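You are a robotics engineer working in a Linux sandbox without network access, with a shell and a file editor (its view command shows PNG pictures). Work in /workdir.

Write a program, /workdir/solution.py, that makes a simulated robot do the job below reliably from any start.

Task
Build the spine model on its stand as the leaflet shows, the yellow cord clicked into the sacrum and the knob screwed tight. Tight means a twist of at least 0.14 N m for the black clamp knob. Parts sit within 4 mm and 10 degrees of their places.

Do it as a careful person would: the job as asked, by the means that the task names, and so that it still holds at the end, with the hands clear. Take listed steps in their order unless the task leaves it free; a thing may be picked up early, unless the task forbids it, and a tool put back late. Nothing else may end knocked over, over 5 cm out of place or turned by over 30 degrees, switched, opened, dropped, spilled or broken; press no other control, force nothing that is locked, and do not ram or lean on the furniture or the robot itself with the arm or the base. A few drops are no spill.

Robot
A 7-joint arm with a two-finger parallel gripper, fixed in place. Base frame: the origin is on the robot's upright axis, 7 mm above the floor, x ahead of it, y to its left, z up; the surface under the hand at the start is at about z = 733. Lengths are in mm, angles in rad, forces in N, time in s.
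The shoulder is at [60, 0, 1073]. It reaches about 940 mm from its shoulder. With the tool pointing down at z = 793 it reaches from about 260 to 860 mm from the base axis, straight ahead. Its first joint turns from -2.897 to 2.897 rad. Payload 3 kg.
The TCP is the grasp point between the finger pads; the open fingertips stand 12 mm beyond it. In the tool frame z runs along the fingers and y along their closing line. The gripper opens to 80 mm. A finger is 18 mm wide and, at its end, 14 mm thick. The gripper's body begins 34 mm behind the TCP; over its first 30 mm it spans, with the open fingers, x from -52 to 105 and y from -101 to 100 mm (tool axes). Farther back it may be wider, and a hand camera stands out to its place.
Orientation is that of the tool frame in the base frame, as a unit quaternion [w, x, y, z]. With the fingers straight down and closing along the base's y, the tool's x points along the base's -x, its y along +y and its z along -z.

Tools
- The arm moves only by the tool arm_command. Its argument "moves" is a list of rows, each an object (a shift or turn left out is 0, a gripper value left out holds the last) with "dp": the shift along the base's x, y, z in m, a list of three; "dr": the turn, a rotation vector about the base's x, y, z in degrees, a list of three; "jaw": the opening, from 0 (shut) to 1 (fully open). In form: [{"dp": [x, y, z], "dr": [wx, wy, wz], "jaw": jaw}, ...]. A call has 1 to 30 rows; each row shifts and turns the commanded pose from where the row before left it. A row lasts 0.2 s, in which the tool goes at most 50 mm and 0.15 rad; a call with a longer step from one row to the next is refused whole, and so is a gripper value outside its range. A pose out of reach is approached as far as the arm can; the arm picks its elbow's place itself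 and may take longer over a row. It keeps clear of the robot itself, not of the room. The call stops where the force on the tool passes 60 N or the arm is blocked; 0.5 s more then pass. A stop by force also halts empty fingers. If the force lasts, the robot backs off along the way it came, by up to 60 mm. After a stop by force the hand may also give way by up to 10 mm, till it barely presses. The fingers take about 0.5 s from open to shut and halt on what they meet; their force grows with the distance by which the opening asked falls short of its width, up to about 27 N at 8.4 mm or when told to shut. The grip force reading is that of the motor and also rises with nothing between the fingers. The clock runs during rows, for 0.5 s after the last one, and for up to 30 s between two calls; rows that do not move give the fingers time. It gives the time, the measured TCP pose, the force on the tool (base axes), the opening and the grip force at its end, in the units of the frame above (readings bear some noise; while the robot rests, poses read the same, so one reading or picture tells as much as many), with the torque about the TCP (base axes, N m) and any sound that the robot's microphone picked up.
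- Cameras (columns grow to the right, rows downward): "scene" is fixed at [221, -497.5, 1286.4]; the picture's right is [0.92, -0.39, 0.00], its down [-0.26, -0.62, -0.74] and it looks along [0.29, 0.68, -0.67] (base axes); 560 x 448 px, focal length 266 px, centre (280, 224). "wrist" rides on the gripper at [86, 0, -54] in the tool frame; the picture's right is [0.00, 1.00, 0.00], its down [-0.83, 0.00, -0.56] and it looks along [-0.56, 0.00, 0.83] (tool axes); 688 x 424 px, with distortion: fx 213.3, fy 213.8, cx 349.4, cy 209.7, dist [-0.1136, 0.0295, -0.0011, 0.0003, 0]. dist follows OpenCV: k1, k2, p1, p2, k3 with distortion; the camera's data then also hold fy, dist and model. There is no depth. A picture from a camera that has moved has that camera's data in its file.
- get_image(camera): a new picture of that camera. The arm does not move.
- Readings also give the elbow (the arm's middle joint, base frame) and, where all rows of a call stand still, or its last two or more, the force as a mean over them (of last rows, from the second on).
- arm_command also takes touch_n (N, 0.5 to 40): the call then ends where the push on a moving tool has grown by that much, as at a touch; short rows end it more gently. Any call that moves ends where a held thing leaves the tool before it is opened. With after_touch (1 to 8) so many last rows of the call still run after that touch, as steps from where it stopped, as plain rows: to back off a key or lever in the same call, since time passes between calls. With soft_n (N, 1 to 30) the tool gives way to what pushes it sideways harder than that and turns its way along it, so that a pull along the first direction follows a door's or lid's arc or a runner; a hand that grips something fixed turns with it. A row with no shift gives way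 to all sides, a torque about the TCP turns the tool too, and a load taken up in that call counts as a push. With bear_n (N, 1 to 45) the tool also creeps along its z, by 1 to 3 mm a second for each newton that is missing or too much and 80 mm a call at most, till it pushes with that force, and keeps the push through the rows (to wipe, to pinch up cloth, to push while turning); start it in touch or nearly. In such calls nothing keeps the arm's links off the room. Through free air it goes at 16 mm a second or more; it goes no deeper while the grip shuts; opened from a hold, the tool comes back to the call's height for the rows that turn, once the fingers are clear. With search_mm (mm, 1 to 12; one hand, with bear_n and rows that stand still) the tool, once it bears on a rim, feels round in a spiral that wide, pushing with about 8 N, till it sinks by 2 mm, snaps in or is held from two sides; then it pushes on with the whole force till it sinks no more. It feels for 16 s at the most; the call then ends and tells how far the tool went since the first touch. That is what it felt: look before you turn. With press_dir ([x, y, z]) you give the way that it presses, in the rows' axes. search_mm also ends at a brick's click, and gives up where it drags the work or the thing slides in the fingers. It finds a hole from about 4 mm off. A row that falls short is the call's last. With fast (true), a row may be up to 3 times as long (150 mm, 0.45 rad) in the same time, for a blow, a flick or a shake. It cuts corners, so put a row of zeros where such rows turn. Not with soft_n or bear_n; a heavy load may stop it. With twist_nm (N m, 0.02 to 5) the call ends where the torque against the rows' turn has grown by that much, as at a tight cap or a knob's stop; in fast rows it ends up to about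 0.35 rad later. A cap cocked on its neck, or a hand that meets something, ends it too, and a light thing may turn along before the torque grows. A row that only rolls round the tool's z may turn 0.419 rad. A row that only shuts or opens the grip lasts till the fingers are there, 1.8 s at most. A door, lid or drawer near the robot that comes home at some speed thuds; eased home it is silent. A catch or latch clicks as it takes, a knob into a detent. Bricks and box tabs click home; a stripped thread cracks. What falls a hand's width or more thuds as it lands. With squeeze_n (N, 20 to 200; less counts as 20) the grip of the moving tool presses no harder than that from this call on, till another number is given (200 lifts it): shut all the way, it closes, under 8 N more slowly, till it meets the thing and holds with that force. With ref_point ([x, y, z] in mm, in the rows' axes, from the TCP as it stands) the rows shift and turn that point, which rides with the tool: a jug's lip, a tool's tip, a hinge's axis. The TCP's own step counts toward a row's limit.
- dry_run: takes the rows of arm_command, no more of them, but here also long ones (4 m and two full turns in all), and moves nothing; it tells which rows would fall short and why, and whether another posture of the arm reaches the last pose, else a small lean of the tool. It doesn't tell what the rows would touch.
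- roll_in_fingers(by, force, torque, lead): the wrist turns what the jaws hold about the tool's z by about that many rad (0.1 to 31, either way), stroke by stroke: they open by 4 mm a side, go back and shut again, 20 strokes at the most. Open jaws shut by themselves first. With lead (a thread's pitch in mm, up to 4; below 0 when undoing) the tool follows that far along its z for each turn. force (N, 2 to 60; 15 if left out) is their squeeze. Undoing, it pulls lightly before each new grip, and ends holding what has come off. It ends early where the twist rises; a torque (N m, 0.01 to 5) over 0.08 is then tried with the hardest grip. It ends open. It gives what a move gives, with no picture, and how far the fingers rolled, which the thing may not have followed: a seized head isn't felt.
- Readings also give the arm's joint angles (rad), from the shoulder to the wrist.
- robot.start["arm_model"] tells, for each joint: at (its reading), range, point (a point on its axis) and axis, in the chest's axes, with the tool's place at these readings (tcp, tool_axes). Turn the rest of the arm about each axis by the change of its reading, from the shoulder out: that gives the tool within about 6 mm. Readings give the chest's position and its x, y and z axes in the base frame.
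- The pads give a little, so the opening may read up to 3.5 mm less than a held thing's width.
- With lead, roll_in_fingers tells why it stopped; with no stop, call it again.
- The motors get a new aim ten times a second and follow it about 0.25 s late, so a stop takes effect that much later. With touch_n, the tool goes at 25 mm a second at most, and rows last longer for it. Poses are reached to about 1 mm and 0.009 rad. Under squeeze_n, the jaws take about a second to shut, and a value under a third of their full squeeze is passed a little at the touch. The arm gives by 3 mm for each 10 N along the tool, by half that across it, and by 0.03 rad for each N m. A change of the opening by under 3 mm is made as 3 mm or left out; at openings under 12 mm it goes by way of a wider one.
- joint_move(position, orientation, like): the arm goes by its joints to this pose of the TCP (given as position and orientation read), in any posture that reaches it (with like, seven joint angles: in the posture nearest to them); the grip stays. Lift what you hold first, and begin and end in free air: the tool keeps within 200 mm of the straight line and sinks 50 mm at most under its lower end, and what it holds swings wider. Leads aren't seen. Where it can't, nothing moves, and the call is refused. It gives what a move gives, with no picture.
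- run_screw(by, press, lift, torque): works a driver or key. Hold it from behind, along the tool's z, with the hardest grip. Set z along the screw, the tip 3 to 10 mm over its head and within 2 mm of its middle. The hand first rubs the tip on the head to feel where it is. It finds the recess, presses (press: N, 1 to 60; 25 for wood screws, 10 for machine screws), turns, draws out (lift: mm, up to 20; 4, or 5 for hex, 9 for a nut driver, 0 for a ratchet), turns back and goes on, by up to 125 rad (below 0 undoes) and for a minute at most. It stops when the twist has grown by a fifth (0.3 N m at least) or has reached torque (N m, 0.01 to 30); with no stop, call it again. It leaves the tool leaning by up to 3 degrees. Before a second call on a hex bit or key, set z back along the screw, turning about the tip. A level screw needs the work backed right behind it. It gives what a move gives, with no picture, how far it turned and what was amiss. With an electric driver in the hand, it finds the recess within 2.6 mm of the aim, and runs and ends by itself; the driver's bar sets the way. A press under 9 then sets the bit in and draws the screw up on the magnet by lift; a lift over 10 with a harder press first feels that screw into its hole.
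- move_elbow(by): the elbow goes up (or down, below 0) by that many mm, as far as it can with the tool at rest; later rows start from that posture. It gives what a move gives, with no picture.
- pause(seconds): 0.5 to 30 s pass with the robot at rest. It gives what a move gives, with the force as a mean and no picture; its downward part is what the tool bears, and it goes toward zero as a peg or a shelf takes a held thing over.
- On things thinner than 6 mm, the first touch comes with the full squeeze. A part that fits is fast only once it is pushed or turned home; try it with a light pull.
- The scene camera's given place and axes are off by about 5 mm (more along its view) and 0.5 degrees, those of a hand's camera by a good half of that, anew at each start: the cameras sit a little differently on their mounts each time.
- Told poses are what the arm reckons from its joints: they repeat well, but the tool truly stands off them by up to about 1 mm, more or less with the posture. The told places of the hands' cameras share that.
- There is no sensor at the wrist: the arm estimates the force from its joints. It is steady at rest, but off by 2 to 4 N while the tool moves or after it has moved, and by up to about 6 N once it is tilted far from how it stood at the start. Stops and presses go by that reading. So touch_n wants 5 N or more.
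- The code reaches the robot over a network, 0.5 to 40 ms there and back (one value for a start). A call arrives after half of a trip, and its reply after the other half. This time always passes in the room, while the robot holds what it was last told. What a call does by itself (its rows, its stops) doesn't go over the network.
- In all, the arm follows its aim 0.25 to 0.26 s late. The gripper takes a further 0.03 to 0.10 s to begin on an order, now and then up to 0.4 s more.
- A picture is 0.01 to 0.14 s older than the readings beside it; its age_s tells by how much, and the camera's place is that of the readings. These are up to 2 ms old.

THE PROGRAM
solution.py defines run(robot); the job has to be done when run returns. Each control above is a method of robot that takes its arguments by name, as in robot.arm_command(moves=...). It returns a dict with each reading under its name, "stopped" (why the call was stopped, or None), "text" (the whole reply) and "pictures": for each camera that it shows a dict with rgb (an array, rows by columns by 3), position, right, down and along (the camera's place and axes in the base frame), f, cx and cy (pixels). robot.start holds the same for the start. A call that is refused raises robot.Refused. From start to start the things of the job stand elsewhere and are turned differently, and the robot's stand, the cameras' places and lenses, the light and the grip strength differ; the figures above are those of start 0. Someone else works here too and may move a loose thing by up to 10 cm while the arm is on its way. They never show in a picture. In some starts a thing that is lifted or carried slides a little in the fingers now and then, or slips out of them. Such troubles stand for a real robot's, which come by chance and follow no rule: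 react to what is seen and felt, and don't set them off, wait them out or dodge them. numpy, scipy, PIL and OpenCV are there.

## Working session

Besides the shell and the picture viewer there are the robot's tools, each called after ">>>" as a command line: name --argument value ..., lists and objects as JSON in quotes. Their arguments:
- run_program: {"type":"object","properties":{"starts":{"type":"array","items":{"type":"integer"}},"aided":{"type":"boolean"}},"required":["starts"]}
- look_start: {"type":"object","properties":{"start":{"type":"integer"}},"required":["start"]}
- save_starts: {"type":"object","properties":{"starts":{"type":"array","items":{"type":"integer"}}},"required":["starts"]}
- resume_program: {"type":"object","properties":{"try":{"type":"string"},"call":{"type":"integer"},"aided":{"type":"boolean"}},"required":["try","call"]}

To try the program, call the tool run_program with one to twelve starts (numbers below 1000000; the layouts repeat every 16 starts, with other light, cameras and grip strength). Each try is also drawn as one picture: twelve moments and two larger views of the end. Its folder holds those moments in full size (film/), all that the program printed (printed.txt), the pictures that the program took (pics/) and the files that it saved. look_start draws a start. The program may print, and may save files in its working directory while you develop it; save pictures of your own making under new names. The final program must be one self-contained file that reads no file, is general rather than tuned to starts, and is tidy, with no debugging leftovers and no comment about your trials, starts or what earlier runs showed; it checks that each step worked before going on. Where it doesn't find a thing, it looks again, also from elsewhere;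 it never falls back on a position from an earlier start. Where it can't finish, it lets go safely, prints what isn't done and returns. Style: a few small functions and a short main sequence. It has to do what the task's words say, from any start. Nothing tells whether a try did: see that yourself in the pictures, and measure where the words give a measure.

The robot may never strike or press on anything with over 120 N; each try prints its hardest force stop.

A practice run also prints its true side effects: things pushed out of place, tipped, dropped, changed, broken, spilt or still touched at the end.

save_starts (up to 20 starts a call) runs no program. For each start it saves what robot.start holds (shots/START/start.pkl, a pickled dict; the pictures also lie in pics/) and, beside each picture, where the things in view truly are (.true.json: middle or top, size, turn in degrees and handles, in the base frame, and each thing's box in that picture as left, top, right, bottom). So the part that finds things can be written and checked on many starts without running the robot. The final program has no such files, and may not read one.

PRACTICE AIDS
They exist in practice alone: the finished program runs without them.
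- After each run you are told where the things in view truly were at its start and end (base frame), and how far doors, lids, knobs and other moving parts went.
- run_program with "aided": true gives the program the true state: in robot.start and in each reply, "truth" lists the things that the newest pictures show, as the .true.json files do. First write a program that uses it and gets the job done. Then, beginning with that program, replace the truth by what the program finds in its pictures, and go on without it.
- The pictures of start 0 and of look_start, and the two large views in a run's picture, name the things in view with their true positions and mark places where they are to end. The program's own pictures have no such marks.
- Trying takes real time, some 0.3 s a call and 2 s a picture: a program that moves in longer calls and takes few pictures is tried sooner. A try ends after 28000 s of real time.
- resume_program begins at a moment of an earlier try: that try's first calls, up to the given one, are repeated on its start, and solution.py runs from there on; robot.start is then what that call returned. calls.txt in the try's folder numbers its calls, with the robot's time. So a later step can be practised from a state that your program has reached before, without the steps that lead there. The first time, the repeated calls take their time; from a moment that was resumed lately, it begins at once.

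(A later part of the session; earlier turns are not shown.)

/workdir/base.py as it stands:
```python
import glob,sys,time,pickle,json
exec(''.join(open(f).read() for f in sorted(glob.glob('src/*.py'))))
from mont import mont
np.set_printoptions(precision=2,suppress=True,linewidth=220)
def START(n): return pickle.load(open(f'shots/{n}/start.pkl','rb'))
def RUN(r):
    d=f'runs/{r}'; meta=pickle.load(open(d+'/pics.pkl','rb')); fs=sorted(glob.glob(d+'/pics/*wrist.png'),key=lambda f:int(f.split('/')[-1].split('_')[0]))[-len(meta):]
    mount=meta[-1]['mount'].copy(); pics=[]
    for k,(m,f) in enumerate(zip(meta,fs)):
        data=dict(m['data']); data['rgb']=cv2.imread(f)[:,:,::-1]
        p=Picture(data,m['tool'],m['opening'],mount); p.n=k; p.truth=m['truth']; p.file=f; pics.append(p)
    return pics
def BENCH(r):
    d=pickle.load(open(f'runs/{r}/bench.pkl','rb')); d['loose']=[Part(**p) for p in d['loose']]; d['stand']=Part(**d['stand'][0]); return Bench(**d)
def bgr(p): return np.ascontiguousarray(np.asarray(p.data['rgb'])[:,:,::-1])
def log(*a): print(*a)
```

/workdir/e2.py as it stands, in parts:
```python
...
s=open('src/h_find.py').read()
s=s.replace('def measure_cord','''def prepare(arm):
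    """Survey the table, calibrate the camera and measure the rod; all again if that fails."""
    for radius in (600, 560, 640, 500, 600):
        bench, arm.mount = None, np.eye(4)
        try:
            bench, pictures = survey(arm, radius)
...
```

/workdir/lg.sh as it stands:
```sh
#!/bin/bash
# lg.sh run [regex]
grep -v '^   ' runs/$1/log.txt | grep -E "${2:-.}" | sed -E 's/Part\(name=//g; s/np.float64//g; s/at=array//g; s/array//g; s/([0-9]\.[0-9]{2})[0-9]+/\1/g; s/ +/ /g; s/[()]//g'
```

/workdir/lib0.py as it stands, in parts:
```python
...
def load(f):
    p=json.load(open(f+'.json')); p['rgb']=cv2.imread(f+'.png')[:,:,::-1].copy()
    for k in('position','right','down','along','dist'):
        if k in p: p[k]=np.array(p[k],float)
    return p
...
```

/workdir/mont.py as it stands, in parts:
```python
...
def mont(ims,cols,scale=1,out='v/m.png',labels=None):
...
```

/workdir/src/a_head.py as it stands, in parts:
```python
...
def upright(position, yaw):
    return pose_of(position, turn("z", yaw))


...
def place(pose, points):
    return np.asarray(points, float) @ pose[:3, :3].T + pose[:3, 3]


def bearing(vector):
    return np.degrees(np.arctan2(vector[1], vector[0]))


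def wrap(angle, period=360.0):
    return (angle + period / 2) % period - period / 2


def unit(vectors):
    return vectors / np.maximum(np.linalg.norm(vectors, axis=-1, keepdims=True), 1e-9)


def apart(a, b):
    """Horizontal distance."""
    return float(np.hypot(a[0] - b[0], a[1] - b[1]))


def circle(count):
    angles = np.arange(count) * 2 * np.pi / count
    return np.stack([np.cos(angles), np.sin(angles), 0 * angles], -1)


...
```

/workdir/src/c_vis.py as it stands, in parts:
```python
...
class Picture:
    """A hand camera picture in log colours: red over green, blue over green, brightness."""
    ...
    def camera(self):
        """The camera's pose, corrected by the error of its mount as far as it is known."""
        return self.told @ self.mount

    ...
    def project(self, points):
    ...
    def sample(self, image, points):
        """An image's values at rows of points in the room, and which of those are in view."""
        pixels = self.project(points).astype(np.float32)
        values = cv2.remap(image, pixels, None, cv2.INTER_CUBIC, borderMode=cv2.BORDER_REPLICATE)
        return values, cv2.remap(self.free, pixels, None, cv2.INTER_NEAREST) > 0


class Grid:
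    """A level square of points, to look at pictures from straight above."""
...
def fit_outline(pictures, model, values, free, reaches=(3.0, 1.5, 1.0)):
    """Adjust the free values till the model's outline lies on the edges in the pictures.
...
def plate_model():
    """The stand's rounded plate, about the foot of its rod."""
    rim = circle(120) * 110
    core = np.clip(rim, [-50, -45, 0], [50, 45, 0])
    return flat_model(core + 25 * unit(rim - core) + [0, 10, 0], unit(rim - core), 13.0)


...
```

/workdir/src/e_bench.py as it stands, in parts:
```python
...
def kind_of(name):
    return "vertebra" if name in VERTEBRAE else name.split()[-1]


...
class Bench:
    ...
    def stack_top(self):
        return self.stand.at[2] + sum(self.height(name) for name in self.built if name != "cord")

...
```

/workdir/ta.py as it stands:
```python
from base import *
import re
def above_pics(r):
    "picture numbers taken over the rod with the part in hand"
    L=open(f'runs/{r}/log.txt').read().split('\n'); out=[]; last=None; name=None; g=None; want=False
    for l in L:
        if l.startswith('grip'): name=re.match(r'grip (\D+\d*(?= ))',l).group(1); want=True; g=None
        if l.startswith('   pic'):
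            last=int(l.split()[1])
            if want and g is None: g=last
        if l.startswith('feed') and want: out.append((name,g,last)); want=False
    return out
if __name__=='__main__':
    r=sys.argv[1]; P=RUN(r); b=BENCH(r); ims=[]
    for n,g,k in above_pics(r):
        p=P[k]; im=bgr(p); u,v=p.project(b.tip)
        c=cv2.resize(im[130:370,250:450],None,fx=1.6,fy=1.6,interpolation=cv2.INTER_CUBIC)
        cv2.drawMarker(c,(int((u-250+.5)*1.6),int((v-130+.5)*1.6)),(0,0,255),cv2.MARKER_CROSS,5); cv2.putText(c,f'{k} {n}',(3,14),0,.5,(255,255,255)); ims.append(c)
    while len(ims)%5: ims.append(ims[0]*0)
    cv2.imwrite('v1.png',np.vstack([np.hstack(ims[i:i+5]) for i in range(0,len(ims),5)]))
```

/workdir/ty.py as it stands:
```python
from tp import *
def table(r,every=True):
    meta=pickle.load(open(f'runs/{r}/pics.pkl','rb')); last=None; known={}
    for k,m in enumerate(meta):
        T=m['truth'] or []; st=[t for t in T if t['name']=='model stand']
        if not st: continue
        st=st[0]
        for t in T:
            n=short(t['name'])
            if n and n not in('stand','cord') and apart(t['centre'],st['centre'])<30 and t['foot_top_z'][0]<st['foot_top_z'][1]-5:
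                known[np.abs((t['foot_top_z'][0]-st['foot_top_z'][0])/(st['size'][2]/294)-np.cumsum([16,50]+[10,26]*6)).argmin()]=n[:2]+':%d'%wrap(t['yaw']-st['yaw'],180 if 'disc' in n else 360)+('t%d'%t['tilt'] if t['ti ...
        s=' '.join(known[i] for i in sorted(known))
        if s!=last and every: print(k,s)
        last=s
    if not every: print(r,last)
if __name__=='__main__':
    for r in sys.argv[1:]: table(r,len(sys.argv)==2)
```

View /workdir/start0/pics/000_scene.png

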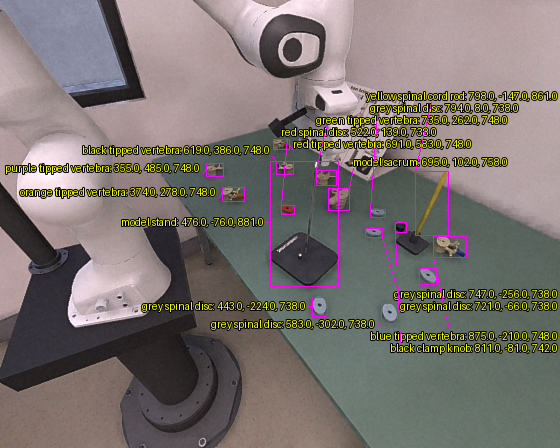

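```bash
cd /workdir; grep -n '^stroke 9' runs/024_start15/log.txt | cut -c1-30; awk '/^stroke 9/{f=1} f' runs/024_start15/log.txt | grep -v pic | head -24 | sed -E 's/ +/ /g; s/.model.*black//' | cut -c1-200; echo; awk '/^stroke 9/{f=1} f' runs/024_start7/log.txt | grep -v pic | head -40 | tail -30 | sed -E 's/ +/ /g; s/.model.*black//' | cut -c1-200
```

```text
1317:stroke 9 0.05 [-8.0, -1.4
stroke 9 0.05 [-8.0, -1.4, 17.9] [(', [634, 84, 1028], 93, 0)]
 > 1008 1383.5 (3142) [633.3, 84.4, 1036.0] F [-8.5, -1.6, 17.1] Mz 0.22 w 26.7 q [-0.05 0.13 0.2 2. -0.03 1.01 -3.04] 
stand [-0.3 1.09] -0.0 0.85
tighten 0.12 77.4 [-8.5, -1.6, 17.1] [(', [634, 84, 1028], 83, 0)]
 > 1010 1384.9 (3162) [633.3, 84.5, 1036.0] F [-9.3, 1.8, 18.7] Mz 0.16 w 26.7 q [-0.04 0.13 0.19 2. -0.03 1. -2.87] 
stand [-0.26 0.79] -0.3 0.87
tighten 0.06 77.1 [-9.3, 1.8, 18.7] [(', [634, 84, 1028], 73, 0)]
 > 1012 1386.3 (3182) [633.3, 84.5, 1036.0] F [-6.5, 1.3, 17.3] Mz 0.38 w 26.7 q [-0.03 0.13 0.18 2. -0.02 1. -2.7 ] 
stand [0.06 0.89] 0.2 0.92
tighten 0.28 77.7 [-6.5, 1.3, 17.3] [(', [634, 84, 1028], 63, 0)]
 > 1014 1387.3 (3198) [633.6, 84.5, 1036.0] F [0.1, 1.9, -0.1] Mz 0.12 w 26.7 q [-0.03 0.13 0.18 2.01 -0.03 1. -2.67] {'stopped in row 3': 'the torque grew by the amount asked; the commanded pose is n
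stand [-0.14 0.73] 0.1 0.9
tighten 0.02 77.5 [0.1, 1.9, -0.1] [(', [634, 84, 1028], 63, 0)]
 > 1016 1388.3 (3213) [633.6, 84.4, 1036.0] F [1.2, 2.8, -0.4] Mz 0.13 w 26.7 q [-0.03 0.13 0.18 2. -0.03 1. -2.66] {'stopped in row 3': 'the torque grew by the amount asked; the commanded pose is now
stand [-0.25 0.61] 0.1 0.81
tighten 0.03 77.6 [1.2, 2.8, -0.4] [(', [634, 84, 1028], 63, 0)]
 > 1018 1389.3 (3227) [633.7, 84.4, 1036.0] F [1.2, 2.4, -0.8] Mz 0.08 w 26.7 q [-0.03 0.13 0.18 2. -0.03 1. -2.64] {'stopped in row 2': 'the torque grew by the amount asked; the commanded pose is now
stand [0.02 0.69] -0.1 0.84
tighten -0.02 77.3 [1.2, 2.4, -0.8] [(', [634, 84, 1028], 63, 0)]
 > 1020 1390.3 (3242) [634.1, 84.4, 1036.0] F [1.9, 1.4, -1.2] Mz 0.07 w 26.7 q [-0.03 0.13 0.18 2. -0.03 1. -2.63] {'stopped in row 2': 'the torque grew by the amount asked; the commanded pose is now
stand [0.19 0.57] 0.1 0.88
tighten -0.03 77.5 [1.9, 1.4, -1.2] [(', [634, 84, 1028], 63, 0)]
 > 1022 1391.2 (3257) [634.2, 84.4, 1036.0] F [3.3, 1.3, -2.4] Mz 0.13 w 26.7 q [-0.03 0.13 0.18 2. -0.03 1. -2.62] {'stopped in row 2': 'the torque grew by the amount asked; the commanded pose is now
stand [-0.03 0.67] 0.4 0.86

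 > 923 1301.5 (1872) [635.8, -66.3, 1071.8] F [-3.5, 2.0, 14.9] Mz 0.08 w 29.4 q [-0.12 0.09 0.01 1.95 0. 1.09 -2.54] 
stand [ 0.58 -0.38] -0.2 0.62
tighten 0.06 99.3 [-3.5, 2.0, 14.9] [(', [636, -66, 1064], 111, 0)]
 > 925 1302.8 (1882) [635.8, -66.5, 1071.9] F [-2.1, 1.3, 15.1] Mz 0.08 w 29.4 q [-0.12 0.09 -0. 1.95 0.01 1.09 -2.37] 
stand [ 0.64 -0.47] -0.2 0.68
tighten 0.06 99.3 [-2.1, 1.3, 15.1] [(', [636, -66, 1064], 101, 0)]
 > 927 1304.2 (1891) [635.8, -66.9, 1070.5] F [1.2, 1.4, 13.1] Mz 0.23 w 29.6 q [-0.11 0.09 -0.01 1.96 0.01 1.09 -2.19] 
stand [ 0.65 -0.26] 0.2 0.65
tighten 0.2 99.7 [1.2, 1.4, 13.1] [(', [636, -66, 1064], 94, 0)]
 > 929 1305.6 (1901) [635.8, -67.3, 1069.7] F [1.1, 1.6, 13.4] Mz 0.2 w 29.8 q [-0.1 0.1 -0.02 1.95 0.01 1.09 -2.02] 
stand [ 0.66 -0.48] -0.0 0.78
tighten 0.18 99.5 [1.1, 1.6, 13.4] [(', [636, -66, 1064], 87, 0)]
 > 931 1307.0 (1910) [635.7, -67.0, 1068.0] F [-0.6, 1.3, 9.8] Mz 0.01 w 29.6 q [-0.1 0.1 -0.02 1.96 0.01 1.08 -1.84] 
stand [ 0.51 -0.05] 0.2 0.74
tighten -0.02 99.7 [-0.6, 1.3, 9.8] [(', [636, -66, 1064], 87, 0)]
 > 933 1308.7 (1920) [635.6, -67.9, 1067.0] F [2.1, -0.2, 7.9] Mz 0.14 w 29.1 q [-0.09 0.1 -0.03 1.96 0.02 1.08 -1.68] 
stand [ 0.53 -0.04] 0.3 0.73
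tighten 0.12 99.8 [2.1, -0.2, 7.9] [(', [636, -66, 1064], 87, 0)]
 > 935 1310.5 (1930) [635.3, -68.2, 1066.5] F [-1.1, -0.5, 7.2] Mz 0.25 w 29.6 q [-0.09 0.1 -0.04 1.96 0.02 1.08 -1.5 ] 
stand [ 0.4 -0.09] 0.1 0.75
tighten 0.22 99.7 [-1.1, -0.5, 7.2] [(', [636, -66, 1064], 87, 0)]
 > 937 1311.9 (1939) [635.6, -66.3, 1066.5] F [1.5, 2.1, 6.6] Mz 0.18 w 30.0 q [-0.08 0.1 -0.04 1.96 0.02 1.08 -1.33] 
stand [ 0.67 -0.18] -0.2 0.74
tighten 0.16 99.4 [1.5, 2.1, 6.6] [(', [636, -66, 1064], 87, 0)]
 > 939 1313.2 (1947) [635.3, -67.0, 1066.4] F [0.7, 1.1, 7.3] Mz 0.35 w 29.8 q [-0.07 0.09 -0.05 1.96 0.02 1.08 -1.16] 
stand [ 0.46 -0. ] -0.4 0.79
tighten 0.32 99.1 [0.7, 1.1, 7.3] [(', [636, -66, 1064], 87, 0)]
 > 941 1314.6 (1955) [635.1, -67.0, 1065.9] F [-0.3, -0.3, 7.7] Mz 0.4 w 30.0 q [-0.07 0.09 -0.06 1.97 0.02 1.07 -0.98] 
stand [ 0.74 -0.05] -0.2 0.74
tighten 0.38 99.3 [-0.3, -0.3, 7.7] [(', [636, -66, 1064], 87, 0)]
```

```bash
cd /workdir; cat tc.py; python3 tc.py 024_start8 2>&1 | cut -c1-220 | head -40; python3 ty.py 024_start7 024_start8 024_start13 024_start15 024_start1 | cut -c1-260
```

```text
from ta import *
from tp import short
for r in sys.argv[1:]:
    P=RUN(r); b=BENCH(r); print(r)
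    G=[re.search(r'\[(.*)\] (\S+)',l) for l in open(f'runs/{r}/log.txt') if l.startswith('grip')]
    L=open(f'runs/{r}/log.txt').read()
    for n,g,k in above_pics(r):
        if kind_of(n) not in('disc','vertebra'): continue
        m=re.findall(r'grip .*?\[(.*?)\] (\S+)\n   pic %d\n'%g,L)[-1]
        grip=hand_pose(np.array(m[0].split(),float),90,float(m[1])); s=n[:2]
        for p in (P[g],P[k],P[k+1]):
            pose=p.tool@np.linalg.inv(grip); t=min((t for t in p.truth if short(t['name'])==n),key=lambda t:np.linalg.norm(t['centre']-p.tool[:3,3]),default=None)
            hy=bearing(p.tool[:3,1])-180
            s+=' | true %5.1f t%d'%(wrap(t['yaw']-hy,180),t['tilt']) if t else ' | none'
            if p.n==k+1: s+=' hand %.1f'%wrap(hy-b.stand.yaw); break
            v,sh=fit_outline([p],oval_model(n),[*pose[:3,3],hy,b.scale],[0,1,2,3],(3,1.5,1))
            s+=' fit %5.1f %s %.2f'%(wrap(v[3]-hy,180),((v[:3]-pose[:3,3])@pose[:3,:3]).round(1),sh)
        print(s)
024_start7 sa:0 gr:1 L5:9 re:-2 L4:1 gr:-1 L3:3 gr:2 L2:2 gr:1 L1:-2 gr:0 T1:1 kn:-13
024_start8 sa:0 gr:3 L5:1 re:-20 L4:1 gr:-1 L3:-4 L2:-177t180 gr:12 L1:3 gr:0 T1:0 kn:-35
024_start13 sa:-1 gr:-3 L5:4 re:4 L4:-3 gr:-1 L3:-3 gr:-2 L2:4 gr:-1 L1:0 gr:1 T1:2 kn:-175
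024_start15 sa:0 gr:-2 L5:2 re:2 L4:4 gr:-3 L3:-1 gr:4 L2:4 gr:-1 L1:1 gr:2 T1:-1 kn:-14
024_start1 sa:-1 gr:-3 L5:3 re:-3 L4:0 gr:5 L3:-1 gr:1
```

```bash
cd /workdir; ./lg.sh 024_start15 | head -32 | cut -c1-220; echo; ./lg.sh 024_start1 | tail -32 | cut -c1-200; echo; ./lg.sh 024_start2 | tail -22 | cut -c1-200
```

```text
parts ['cord', 'L2', 'L3', 'L4', 'L4', 'T12', 'L5', 'L1', 'grey disc', 'grey disc', 'grey disc', 'grey disc', 'grey disc', 'red disc', 'knob']
felt [468.44 117.03 740.82] 738.9
disc 'grey disc', [ 567.95, -268.03, 749.18], yaw=138.08 738.9 [[0.01, 0.06, 0. ], [0.5 , 0.29, 0. ], [ 0.72, 0.62, -0. ], [-0.1, -0.1, 0. ], [-0.27, 0.22, -0. ]]
felt [ 650.01 87.44 1028.3 ] 1031.2
rod [649.9 88.94 754.79 79.25 0.99] [ 650.01 87.44 1031.2 ] [ 649.65 88.66 1031.95 0. 0. ] 0.53
DRAW [-19.78 -2.98 0. ] True
stand [ 3.61 -0.9 ] -1.8 0.71
STEP 0 call 61
parts ['cord', 'L2', 'L3', 'L4', 'T12', 'L5', 'L1', 'grey disc', 'grey disc', 'grey disc', 'grey disc', 'grey disc', 'red disc', 'knob']
parts ['cord', 'L2', 'L3', 'L4', 'T12', 'L5', 'L1', 'grey disc', 'grey disc', 'grey disc', 'grey disc', 'grey disc', 'red disc', 'knob']
parts ['cord', 'L2', 'L4', 'T12', 'L5', 'L1', 'grey disc', 'grey disc', 'grey disc', 'grey disc', 'grey disc', 'red disc']
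look_at 'L2', [809.6 , -88.91, 764.74], yaw=243.85 'L2', [808.92, -86.39, 764.74], yaw=244.66
look_at 'L4', [436.18, 279.64, 764.74], yaw=331.29 'L4', [434.67, 280.05, 764.74], yaw=332.29
look_at 'T12', [714.54, 297.51, 764.74], yaw=177.36 'T12', [712.49, 299.01, 764.74], yaw=181.32
look_at 'L5', [643.92, 351.66, 764.74], yaw=11.79 'L5', [642.2 , 353.16, 764.74], yaw=10.86
look_at 'L1', [444.75, 459.63, 764.74], yaw=37.83 'L1', [442.71, 459.92, 764.74], yaw=38.16
parts ['cord', 'T12', 'L3', 'sacrum', 'L4', 'T12', 'L5', 'L1', 'grey disc', 'grey disc', 'grey disc', 'grey disc', 'grey disc', 'red disc', 'knob']
look_at 'T12', [809.45, -89.38, 764.74], yaw=241.83 'L2', [808.79, -86.59, 764.74], yaw=244.84
look_at 'L3', [375.13, 9.69, 764.74], yaw=342.19 'L3', [374.19, 10.49, 764.74], yaw=344.07
look_at 'L4', [436.56, 279.67, 764.74], yaw=331.19 'L4', [434.58, 280. , 764.74], yaw=332.56
look_at 'T12', [714.98, 297.97, 764.74], yaw=180.02 'T12', [712.74, 298.93, 764.74], yaw=181.36
look_at 'L5', [643.1 , 353.72, 764.74], yaw=12.01 'L5', [642.08, 353.08, 764.74], yaw=11.04
look_at 'L1', [444. , 461.47, 764.74], yaw=40.11 'L1', [442.49, 460.62, 764.74], yaw=38.32
TROUBLE the sacrum was not found
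STEP 0 call 147
look_at 'sacrum', [317.43, 160.03, 788.6 ], yaw=76.38 'sacrum', [315.92, 159.95, 788.6 ], yaw=77.04
still sacrum [0.05 1.06 0. ] 0.77
grip sacrum 56.1 56.67 [ 7.22 11.24 -3.8 ] 65
feed sacrum -2.1 [-1.0, -0.9, -3.5] False
model [ True] [ 0.44 0.92 -0.01 1.53 -0.8 1.59 -0.54] 8.69
feed sacrum 0.1 [0.0, -0.2, -3.5] False
real [ True] [ 0.44 0.92 -0.01 1.53 -0.8 1.59 -0.53] gap 0.1

look_at 'grey disc', [ 607.64, -456.12, 753.28], yaw=49.30 'grey disc', [ 608.02, -455.63, 753.28], yaw=48.42
still grey disc [0.58 0.09 0. ] 0.93
grip grey disc 45.4 46.41 [0. 0.1 4.62] 0
feed grey disc -0.6 [0.6, 0.5, -1.5] False
model [ True] [ 0.58 0.69 -0.89 2.24 0.15 -0.28 0.61] 10.76
feed grey disc -0.6 [-2.7, 2.2, -0.2] False
real [ True] [ 0.58 0.7 -0.9 2.24 0.16 -0.28 0.6 ] gap 4.6
seated grey disc
inspect grey disc
stand [ 0.07 -0. ] 0.1 0.72
STEP 9 call 499
look_at 'L2', [ 729.59, -545.49, 768.92], yaw=148.95 'L2', [ 731.07, -545.41, 768.92], yaw=148.58
still L2 [-0.03 -0.03 0. ] 0.95
grip L2 0.0 51.79 [20.32 11.73 -5.72] 22
TROUBLE the fingers did not close on the L2
STEP 9 call 514
look_at 'L2', [ 731.07, -545.41, 768.92], yaw=148.58 None
parts ['holder', 'L2', 'L1', 'T12', 'grey disc', 'grey disc', 'knob']
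look_at 'L2', [ 769.62, -585.14, 768.92], yaw=108.09 'L2', [ 768.61, -586.47, 768.92], yaw=108.23
TROUBLE the L2 is out of reach
STEP 9 call 534
look_at 'L2', [ 768.61, -586.47, 768.92], yaw=108.23 'L2', [ 768.65, -586.57, 768.92], yaw=108.06
TROUBLE the L2 is out of reach
STEP 9 call 536
look_at 'L2', [ 768.65, -586.57, 768.92], yaw=108.06 'L2', [ 768.52, -586.75, 768.92], yaw=108.21
TROUBLE the L2 is out of reach
STEP 9 call 538
look_at 'L2', [ 768.52, -586.75, 768.92], yaw=108.21 'L2', [ 768.35, -586.57, 768.92], yaw=108.02
TROUBLE the L2 is out of reach
STEP 9 call 540
look_at 'L2', [ 768.35, -586.57, 768.92], yaw=108.02 'L2', [ 768.56, -586.84, 768.92], yaw=107.67
TROUBLE the L2 is out of reach

look_at 'L1', [511.28, 395.28, 771.1 ], yaw=119.23 'L1', [510.96, 396.22, 771.1 ], yaw=120.90
look_at 'T12', [574.13, 439.5 , 771.1 ], yaw=251.60 'T12', [574.42, 440.46, 771.1 ], yaw=249.08
look_at 'L4', [496.2 , 694.93, 771.1 ], yaw=355.79 'L5', [496.11, 696.64, 771.1 ], yaw=353.33
cord [664. -12. 990.97] [672.32 -18.17 983.97] [ 2.08 -2.02] 0.22
look_at 'cord', [664. , -12. , 990.97], yaw=0.0 False
parts ['cord', 'L2', 'L4', 'L3', 'L1', 'T12', 'L4', 'grey disc', 'grey disc', 'grey disc', 'grey disc', 'grey disc', 'red disc', 'knob']
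look_at 'L2', [801.07, 147.23, 771.1 ], yaw=67.67 'L2', [801.85, 148.01, 771.1 ], yaw=63.67
look_at 'L4', [357.82, 312.9 , 771.1 ], yaw=153.43 'L4', [358.2 , 313.22, 771.1 ], yaw=154.19
look_at 'L3', [784.34, 350.42, 771.1 ], yaw=166.85 'L3', [785.1 , 351.26, 771.1 ], yaw=166.96
look_at 'L1', [511.17, 395.82, 771.1 ], yaw=118.72 'L1', [511.07, 396.05, 771.1 ], yaw=120.86
look_at 'T12', [574.06, 439.62, 771.1 ], yaw=248.19 'T12', [574.3 , 440.44, 771.1 ], yaw=249.50
look_at 'L4', [496.69, 695.34, 771.1 ], yaw=353.02 'L5', [496.45, 696.33, 771.1 ], yaw=353.03
cord [670. -48. 990.97] [678.13 -56.26 997.22] [ 0.65 -2.21] 0.17
look_at 'cord', [670. , -48. , 990.97], yaw=0.0 False
parts ['cord', 'L2', 'L4', 'L3', 'L1', 'T12', 'L4', 'grey disc', 'grey disc', 'grey disc', 'grey disc', 'grey disc', 'red disc', 'knob']
look_at 'L2', [800.99, 146.88, 771.1 ], yaw=65.20 'L2', [802.22, 148.16, 771.1 ], yaw=63.94
look_at 'L4', [357.41, 312.66, 771.1 ], yaw=153.86 'L4', [357.69, 313.04, 771.1 ], yaw=153.92
look_at 'L3', [784.05, 349.4 , 771.1 ], yaw=164.46 'L3', [785.27, 349.9 , 771.1 ], yaw=167.19
look_at 'L1', [511.35, 395.71, 771.1 ], yaw=120.64 'L1', [511.19, 395.93, 771.1 ], yaw=120.94
look_at 'T12', [573.61, 439.83, 771.1 ], yaw=247.43 'T12', [574.31, 440.6 , 771.1 ], yaw=249.20
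look_at 'L4', [495.7 , 694.79, 771.1 ], yaw=354.56 'L5', [496.24, 696.65, 771.1 ], yaw=353.30
TROUBLE the cord was not found
```

```bash
cd /workdir; cat mont.py ta.py | head -60; cat > tf.py <<'E'
from base import *
import re
def crop(p,at,half,size=300):
    c=p.project(np.array(at,float)); d=np.linalg.norm(np.array(at)-p.camera[:3,3]); r=half*213/d
    M=np.array([[size/2/r,0,size/2-c[0]*size/2/r],[0,size/2/r,size/2-c[1]*size/2/r]])
    return cv2.warpAffine(bgr(p),M,(size,size),flags=cv2.INTER_CUBIC)
if __name__=='__main__':
    for r in sorted(glob.glob('runs/0[12]*')):
        try: meta=pickle.load(open(r+'/pics.pkl','rb'))
        except Exception: continue
        seen={}
        for k,m in enumerate(meta):
            for t in m.get('truth') or []:
                if t.get('tilt',0)>20 and t['centre'][2]<800 and 'leaf' not in t['name']: seen.setdefault((t['name'],t['tilt'],tuple(int(c) for c in t['centre'])),[]).append(k)
        sl=re.findall(r'the (.*) slipped',open(r+'/printed.txt').read())
        if seen or sl: print(r,sl,{k:(v[0],v[-1],len(v)) for k,v in seen.items()})
E
python3 tf.py | cut -c1-330
```

```text
import sys,cv2,numpy as np,glob
def mont(ims,cols,scale=1,out='v/m.png',labels=None):
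    ims=[cv2.resize(i,None,fx=scale,fy=scale,interpolation=cv2.INTER_CUBIC if scale>1 else cv2.INTER_AREA) for i in ims]
    h=max(i.shape[0] for i in ims); w=max(i.shape[1] for i in ims); rows=-(-len(ims)//cols)
    M=np.zeros((rows*h,cols*w,3),np.uint8)
    for k,i in enumerate(ims):
        if i.ndim==2: i=np.dstack([i]*3)
        i=np.ascontiguousarray(i)
        if labels: cv2.putText(i,str(labels[k]),(3,14),0,0.5,(0,255,255),1)
        M[k//cols*h:k//cols*h+i.shape[0],k%cols*w:k%cols*w+i.shape[1]]=i
    cv2.imwrite(out,M)
if __name__=='__main__':
    # mont.py dir cols scale [crop=x0,y0,x1,y1] names...
    d,cols,scale=sys.argv[1],int(sys.argv[2]),float(sys.argv[3]); names=sys.argv[4:]; c=None
    if names[0].startswith('crop='): c=list(map(int,names.pop(0)[5:].split(',')))
    fs=[f for n in names for f in sorted(glob.glob(f'{d}/{n}*.png'))]
    ims=[cv2.imread(f) for f in fs]
    if c: ims=[i[c[1]:c[3],c[0]:c[2]] for i in ims]
    mont(ims,cols,scale,labels=[f.split('/')[-1][:-4] for f in fs])
from base import *
import re
def above_pics(r):
    "picture numbers taken over the rod with the part in hand"
    L=open(f'runs/{r}/log.txt').read().split('\n'); out=[]; last=None; name=None; g=None; want=False
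    for l in L:
        if l.startswith('grip'): name=re.match(r'grip (\D+\d*(?= ))',l).group(1); want=True; g=None
        if l.startswith('   pic'):
            last=int(l.split()[1])
            if want and g is None: g=last
        if l.startswith('feed') and want: out.append((name,g,last)); want=False
    return out
if __name__=='__main__':
    r=sys.argv[1]; P=RUN(r); b=BENCH(r); ims=[]
    for n,g,k in above_pics(r):
        p=P[k]; im=bgr(p); u,v=p.project(b.tip)
        c=cv2.resize(im[130:370,250:450],None,fx=1.6,fy=1.6,interpolation=cv2.INTER_CUBIC)
        cv2.drawMarker(c,(int((u-250+.5)*1.6),int((v-130+.5)*1.6)),(0,0,255),cv2.MARKER_CROSS,5); cv2.putText(c,f'{k} {n}',(3,14),0,.5,(255,255,255)); ims.append(c)
    while len(ims)%5: ims.append(ims[0]*0)
    cv2.imwrite('v1.png',np.vstack([np.hstack(ims[i:i+5]) for i in range(0,len(ims),5)]))
runs/016_start10 ['grey disc', 'grey disc'] {('grey spinal disc', 180, (685, 270, 746)): (105, 105, 1)}
runs/016_start2 ['L3'] {}
runs/016_start3 ['L5', 'grey disc'] {('grey spinal disc', 180, (717, 6, 744)): (105, 113, 9)}
runs/016_start6 ['L4', 'grey disc'] {('grey spinal disc', 180, (796, 127, 745)): (110, 120, 11)}
runs/016_start8 ['L5'] {}
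runs/018_start5 [] {('model sacrum', 90, (551, 147, 770)): (9, 17, 9)}
runs/019_start5 [] {('model sacrum', 21, (641, -325, 794)): (0, 0, 1)}
runs/020_start5 [] {('model sacrum', 90, (551, 147, 770)): (0, 38, 39), ('black clamp knob', 87, (528, -438, 756)): (3, 38, 36), ('purple tipped vertebra', 176, (706, 108, 755)): (24, 38, 13)}
runs/024_start2 ['cord'] {('yellow spinal cord rod', 90, (688, -4, 750)): (29, 320, 292)}
runs/024_start8 ['grey disc', 'L2'] {('blue tipped vertebra', 176, (700, 112, 756)): (130, 138, 9), ('blue tipped vertebra', 176, (701, 112, 756)): (139, 139, 1)}
```

```bash
cd /workdir; cat > tf2.py <<'E'
from tf import *
ims=[]; lab=[]
def best(P,name,tilted,n=1,zmax=800):
    c=[]
    for p in P:
        for t in p.truth or []:
            if name in t['name'] and (t.get('tilt',0)>20)==tilted and t['centre'][2]<zmax and p.sample(p.grey,[np.array(t['centre'])+circle(8)*30])[1].all():
                d=p.camera[:3,3]-t['centre']; c.append((np.linalg.norm(d)/unit(d)[2],p.n,p,t))
    c.sort(key=lambda x:x[:2]); return c[:n]
for r,items in (('020_start5',[('sacrum',1,2,70),('knob',1,1,30),('purple',1,1,65)]),('018_start5',[('sacrum',1,1,70),('sacrum',0,1,70)]),('024_start8',[('blue',1,1,65),('blue',0,1,65),('knob',0,2,30)]),('024_start2',[('cord',1,2,140)])):
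    P=RUN(r)
    for name,tl,n,h in items:
        for _,_,p,t in best(P,name,bool(tl),n): ims.append(crop(p,t['centre'],h)); lab.append(f'{r[:3]}_{r[9:]} {p.n}'); print(r,p.n,t)
mont(ims,4,labels=lab)
E
python3 tf2.py | cut -c1-250
```

```text
(no output)
```

View /workdir/v/m.png

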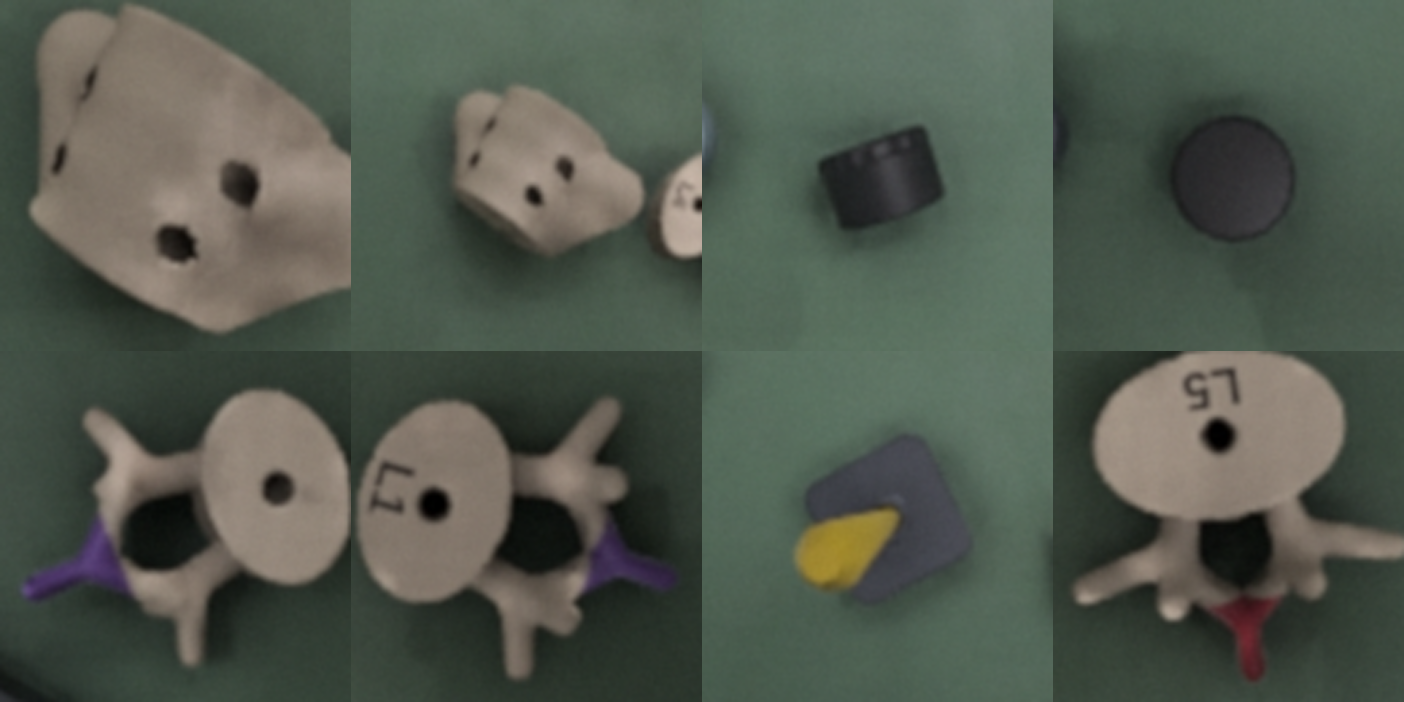

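```bash
cd /workdir; free -m | head -2; cat >> base.py <<'E'
class Lazy:
    "pictures of a run, loaded when asked for"
    def __init__(s,r):
        d=f'runs/{r}'; s.meta=pickle.load(open(d+'/pics.pkl','rb')); s.fs=sorted(glob.glob(d+'/pics/*wrist.png'),key=lambda f:int(f.split('/')[-1].split('_')[0]))[-len(s.meta):]; s.mount=s.meta[-1]['mount'].copy()
    def __len__(s): return len(s.meta)
    def __getitem__(s,k):
        if isinstance(k,slice): return [s[i] for i in range(len(s))[k]]
        m=s.meta[k]; data=dict(m['data']); data['rgb']=cv2.imread(s.fs[k])[:,:,::-1]
        p=Picture(data,m['tool'],m['opening'],s.mount); p.n=k; p.truth=m['truth']; p.file=s.fs[k]; return p
RUN=Lazy
E
sed -i 's/c.append((np.linalg.norm(d)\/unit(d)\[2\],p.n,p,t))/c.append((np.linalg.norm(d)\/unit(d)[2],p.n,p,t)); c.sort(key=lambda x:x[:2]); c=c[:n]/' tf2.py; python3 tf2.py | cut -c1-250
```

```text
               total        used        free      shared  buff/cache   available
Mem:            3984         264        3808          13          70        3719
020_start5 15 {'name': 'model sacrum', 'centre': [551.0, 147.0, 770.0], 'size': [107.0, 60.0, 53.0], 'yaw': 119.0, 'tilt': 90, 'foot_top_z': [720.0, 820.0]}
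020_start5 14 {'name': 'model sacrum', 'centre': [551.0, 147.0, 770.0], 'size': [107.0, 60.0, 53.0], 'yaw': 119.0, 'tilt': 90, 'foot_top_z': [720.0, 820.0]}
020_start5 5 {'name': 'black clamp knob', 'centre': [528.0, -438.0, 756.0], 'size': [29.0, 29.0, 19.0], 'yaw': 153.0, 'tilt': 87, 'foot_top_z': [735.0, 777.0]}
020_start5 26 {'name': 'purple tipped vertebra', 'centre': [706.0, 108.0, 755.0], 'size': [76.0, 82.0, 33.0], 'yaw': -13.0, 'tilt': 176, 'foot_top_z': [736.0, 775.0]}
018_start5 11 {'name': 'model sacrum', 'centre': [551.0, 147.0, 770.0], 'size': [107.0, 60.0, 53.0], 'yaw': 119.0, 'tilt': 90, 'foot_top_z': [720.0, 820.0]}
018_start5 6 {'name': 'model sacrum', 'centre': [594.0, 190.0, 768.0], 'size': [107.0, 60.0, 53.0], 'yaw': 97.0, 'tilt': 0, 'foot_top_z': [741.0, 794.0]}
024_start8 137 {'name': 'blue tipped vertebra', 'centre': [700.0, 112.0, 756.0], 'size': [76.0, 76.0, 30.0], 'yaw': 171.0, 'tilt': 176, 'foot_top_z': [738.0, 774.0]}
024_start8 127 {'name': 'blue tipped vertebra', 'centre': [792.0, -63.0, 758.0], 'size': [76.0, 76.0, 30.0], 'yaw': -161.0, 'tilt': 0, 'foot_top_z': [743.0, 773.0]}
024_start8 182 {'name': 'black clamp knob', 'centre': [428.0, -49.0, 751.0], 'size': [27.0, 27.0, 18.0], 'yaw': 100.0, 'tilt': 0, 'foot_top_z': [743.0, 760.0]}
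024_start8 183 {'name': 'black clamp knob', 'centre': [428.0, -49.0, 751.0], 'size': [27.0, 27.0, 18.0], 'yaw': 100.0, 'tilt': 0, 'foot_top_z': [743.0, 760.0]}
024_start2 37 {'name': 'yellow spinal cord rod', 'centre': [688.0, -4.0, 750.0], 'size': [10.0, 10.0, 234.0], 'yaw': -2.0, 'tilt': 90, 'foot_top_z': [742.0, 757.0]}
024_start2 230 {'name': 'yellow spinal cord rod', 'centre': [688.0, -4.0, 750.0], 'size': [10.0, 10.0, 234.0], 'yaw': -2.0, 'tilt': 90, 'foot_top_z': [742.0, 757.0]}
```

View /workdir/v/m.png

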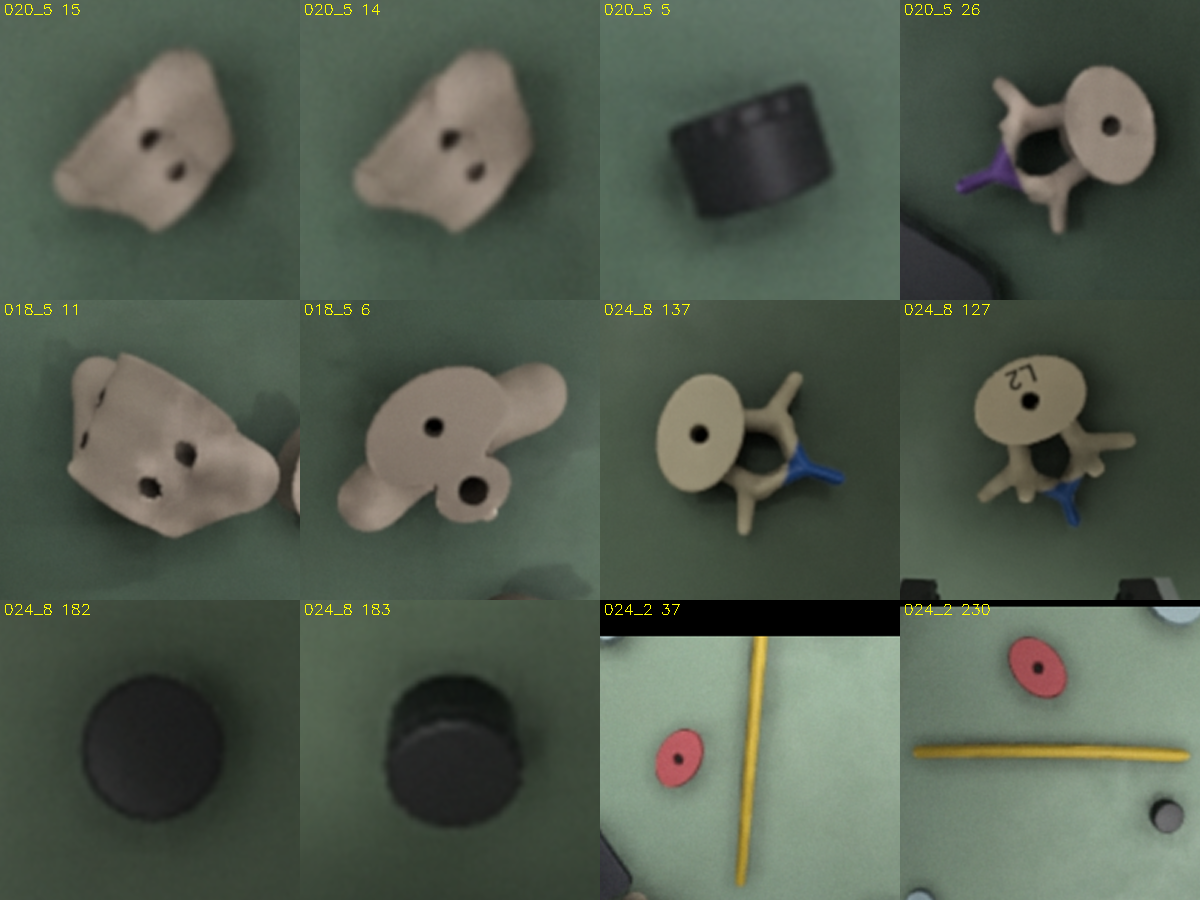

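```bash
cd /workdir; cat > tc.py <<'E'
from base import *
import re
COL={'red t':'L5','orang':'L4','green':'L3','blue ':'L2','purpl':'L1','black t':'T12','grey':'grey disc','red s':'red disc','model sa':'sacrum','model st':'stand','yellow':'cord','black c':'knob'}
def short(n): return next((v for k,v in COL.items() if n.startswith(k)),n)
def steps(r):
    "name, grip pic, over-rod pic, seated pic, inspect pics"
    out=[]; cur=None; last=None; mode=None
    for l in open(f'runs/{r}/log.txt'):
        if l.startswith('grip'): cur=dict(name=re.match(r'grip (\D+\d*(?= ))',l).group(1),w=l.split('[')[0].split()[-2:],lean=l.split()[-1],ins=[]); mode='g'
        elif l.startswith('   pic') :
            last=int(l.split()[1])
            if mode in('g','s'): cur[mode]=last; mode=None
            if mode=='i': cur['ins'].append(last)
        elif l.startswith('feed') and cur and 'o' not in cur: cur['o']=last
        elif l.startswith('seated'): mode='s'
        elif l.startswith('inspect'): mode='i'; out.append(cur)
        elif l.startswith('STEP') or l.startswith('stand') and mode=='i': mode=None
    return out
if __name__=='__main__':
  for r in sys.argv[1:]:
    M=RUN(r).meta; print(r)
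    for s in steps(r):
        n=s['name']
        if kind_of(n) not in('disc','vertebra'): continue
        txt='%-4s w%s l%s'%(n[:4],s['w'][0],s['lean'])
        for k in (s['g'],s['o'],s['s'],s['ins'][0]):
            m=M[k]; T=[t for t in m['truth'] if short(t['name'])==n and apart(t['centre'],M[min(k,s['s'])]['tool'][:3,3])<45]; t=max(T,key=lambda t:t['centre'][2],default=None)
            hy=bearing(M[min(k,s['s'])]['tool'][:3,1])-180
            txt+=' | %5.1f t%d w%.1f'%(wrap(t['yaw']-hy,180),t['tilt'],m['opening']) if t else ' | none'
        print(txt)
E
python3 tc.py 024_start8 024_start7 024_start13
```

```text
024_start8
grey w45.5 l0 |   0.5 t0 w45.5 |   0.8 t0 w45.5 |   3.2 t0 w57.5 |   3.2 t0 w57.5
L5   w50.4 l0 |   0.1 t0 w50.4 |   0.6 t0 w50.4 |   1.1 t0 w62.4 |   1.1 t0 w62.4
red  w45.5 l0 |  -1.1 t0 w45.5 | -17.9 t0 w43.9 | -20.5 t0 w57.5 | -20.5 t0 w57.5
L4   w47.8 l0 |   0.2 t0 w47.8 |  -0.4 t0 w47.8 |   1.5 t0 w59.8 |   1.5 t0 w59.8
grey w45.5 l0 |   0.1 t0 w45.5 |  -0.1 t0 w45.5 |   0.3 t0 w57.2 |   0.3 t0 w57.2
L3   w45.2 l0 |  -0.4 t0 w45.2 |  -0.3 t0 w45.2 |  -4.2 t0 w57.2 |  -4.2 t0 w57.2
grey w45.5 l0 |  -1.7 t0 w45.5 |  -2.2 t0 w45.5 |  -0.0 t0 w57.2 |  -0.0 t0 w57.2
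L2   w42.9 l0 |   0.6 t176 w42.9 |  -0.2 t176 w42.9 |   2.6 t180 w54.6 |   2.6 t180 w54.6
grey w45.5 l0 |   0.6 t0 w45.5 |   9.4 t1 w45.0 |  11.9 t0 w57.7 |  11.9 t0 w57.7
L1   w40.3 l0 |   0.4 t0 w40.3 |   2.6 t2 w40.3 |   3.1 t0 w52.3 |   3.1 t0 w52.3
grey w45.5 l0 |  -0.3 t0 w45.5 |   0.0 t0 w45.5 |  -0.5 t0 w57.5 |  -0.5 t0 w57.5
T12  w37.7 l0 |  -0.7 t0 w37.7 |  -0.3 t0 w37.7 |  -0.3 t0 w49.7 |  -0.3 t0 w49.7
024_start7
grey w50.7 l0 |   0.1 t0 w50.7 |   0.2 t0 w50.7 |   0.5 t0 w62.9 |   0.5 t0 w62.9
L5   w56.4 l12 |   0.1 t0 w56.4 |   0.4 t1 w56.4 |  10.1 t0 w68.6 |  10.1 t0 w68.6
red  w50.7 l0 |  -0.4 t0 w50.7 |  -0.4 t0 w50.7 |  -1.7 t0 w62.9 |  -1.7 t0 w62.9
L4   w53.6 l0 |  -0.0 t0 w53.6 |  -0.1 t1 w53.6 |   1.4 t0 w65.4 |   1.4 t0 w65.4
grey w50.7 l0 |  -0.7 t0 w50.7 |  -0.9 t0 w50.7 |  -0.6 t0 w62.9 |  -0.6 t0 w62.9
L3   w50.7 l0 |   1.1 t0 w50.7 |   0.6 t0 w50.7 |   3.4 t0 w62.5 |   3.4 t0 w62.5
grey w50.7 l0 |   1.6 t0 w50.7 |   1.5 t0 w50.7 |   2.6 t0 w62.7 |   2.6 t0 w62.7
L2   w47.9 l0 |   0.8 t0 w47.9 |   0.2 t0 w47.9 |   2.5 t0 w59.9 |   2.5 t0 w59.9
grey w50.7 l0 |   1.5 t0 w50.7 |   1.5 t0 w50.7 |   2.6 t0 w62.9 |   2.6 t0 w62.9
L1   w45.0 l0 |   0.3 t0 w45.0 |   0.2 t0 w45.0 |  -0.8 t0 w57.2 |  -0.8 t0 w57.2
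grey w50.7 l0 |  -0.1 t0 w50.7 |   0.2 t1 w50.7 |   0.4 t0 w62.9 |   0.4 t0 w62.9
T12  w42.2 l0 |   0.1 t0 w42.2 |   0.1 t1 w42.2 |  -0.3 t0 w54.1 |  -0.3 t0 w54.1
024_start13
grey w45.4 l0 |  -1.7 t0 w45.4 |  -1.7 t1 w45.4 |  -3.5 t0 w57.2 |  -3.5 t0 w57.2
L5   w50.0 l0 |   0.9 t0 w50.0 |   0.2 t0 w50.0 |   4.3 t0 w61.9 |   4.3 t0 w61.9
red  w45.4 l0 |   2.0 t0 w45.4 |   2.1 t0 w45.4 |   5.0 t0 w57.2 |   5.0 t0 w57.2
L4   w47.5 l0 |   0.8 t0 w47.5 |   0.4 t0 w47.5 |  -1.5 t0 w59.8 |  -1.5 t0 w59.8
grey w45.4 l0 |  -0.4 t0 w45.4 |   0.3 t0 w45.4 |  -0.5 t0 w57.2 |  -0.5 t0 w57.2
L3   w45.4 l12 |   0.4 t0 w45.4 |   0.4 t0 w45.4 |  -2.5 t0 w56.9 |  -2.5 t0 w56.9
grey w45.4 l0 |  -0.5 t0 w45.4 |  -0.8 t0 w45.4 |  -1.8 t0 w57.2 |  -1.8 t0 w57.2
L2   w42.8 l0 |   0.3 t0 w42.8 |   0.3 t0 w42.8 |   4.2 t0 w54.7 |   4.2 t0 w54.7
grey w45.4 l0 |  -0.2 t0 w45.4 |   0.3 t0 w45.4 |  -0.4 t0 w57.2 |  -0.4 t0 w57.2
L1   w40.3 l0 |  -0.7 t0 w40.3 |  -0.9 t0 w40.3 |   0.7 t0 w52.2 |   0.7 t0 w52.2
grey w45.4 l0 |   1.1 t0 w45.4 |   0.3 t0 w45.4 |   1.3 t0 w57.2 |   1.3 t0 w57.2
T12  w37.4 l0 |   0.0 t0 w37.4 |   0.0 t0 w37.4 |   0.5 t0 w49.7 |   0.5 t0 w49.7
```

```bash
cd /workdir; cat > ti2.py <<'E'
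from tc import *
from tf import crop
def cases(runs):
  for r in runs:
    P=RUN(r); b=BENCH(r); built=[]
    for s in steps(r):
        n=s['name']; built.append(n); b.built=list(built)
        pics=[P[k] for k in s['ins'][-4:]]
        if len(pics)<2: continue
        v,_=fit_outline(pics,plate_model(),[*b.stand.at,b.stand.yaw,b.scale],[0,1,3],(12,6,3,2))
        at=np.array([*v[:2],b.stack_top()])
        T=[t for p in pics for t in p.truth if short(t['name'])==n and apart(t['centre'],at)<45]; t=max(T,key=lambda t:t['centre'][2],default=None)
        yield r,b,n,pics,at,v[3],t
if __name__=='__main__':
  out=[]
  for r,b,n,pics,at,yaw,t in cases(sys.argv[1:]):
    out.append(dict(r=r,n=n,ks=[p.n for p in pics],at=at,yaw=yaw,t=t,built=b.built))
  pickle.dump(out,open('v/cases.pkl','wb')); print(len(out))
E
python3 ti2.py 024_start8 024_start7 024_start13 024_start15 024_start1
cat > ti3.py <<'E'
from ti2 import *
C=pickle.load(open('v/cases.pkl','rb')); ims=[]; lab=[]
for i in map(int,sys.argv[1:]):
    c=C[i]; P=RUN(c['r'])
    for k in c['ks']:
        p=P[k]; g=Grid(np.zeros(3),62,0.5); pts=place(upright(c['at'],c['yaw']),g.points*[1,-1,1]+[0,10,0])
        ims.append(np.clip(p.sample(p.rgb,pts)[0][:,:,::-1],0,255).astype(np.uint8)); lab.append(f"{c['r'][9:]} {c['n']}")
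mont(ims,4,labels=lab)
E
python3 ti3.py 2 4 18 13
```

```text
67
```

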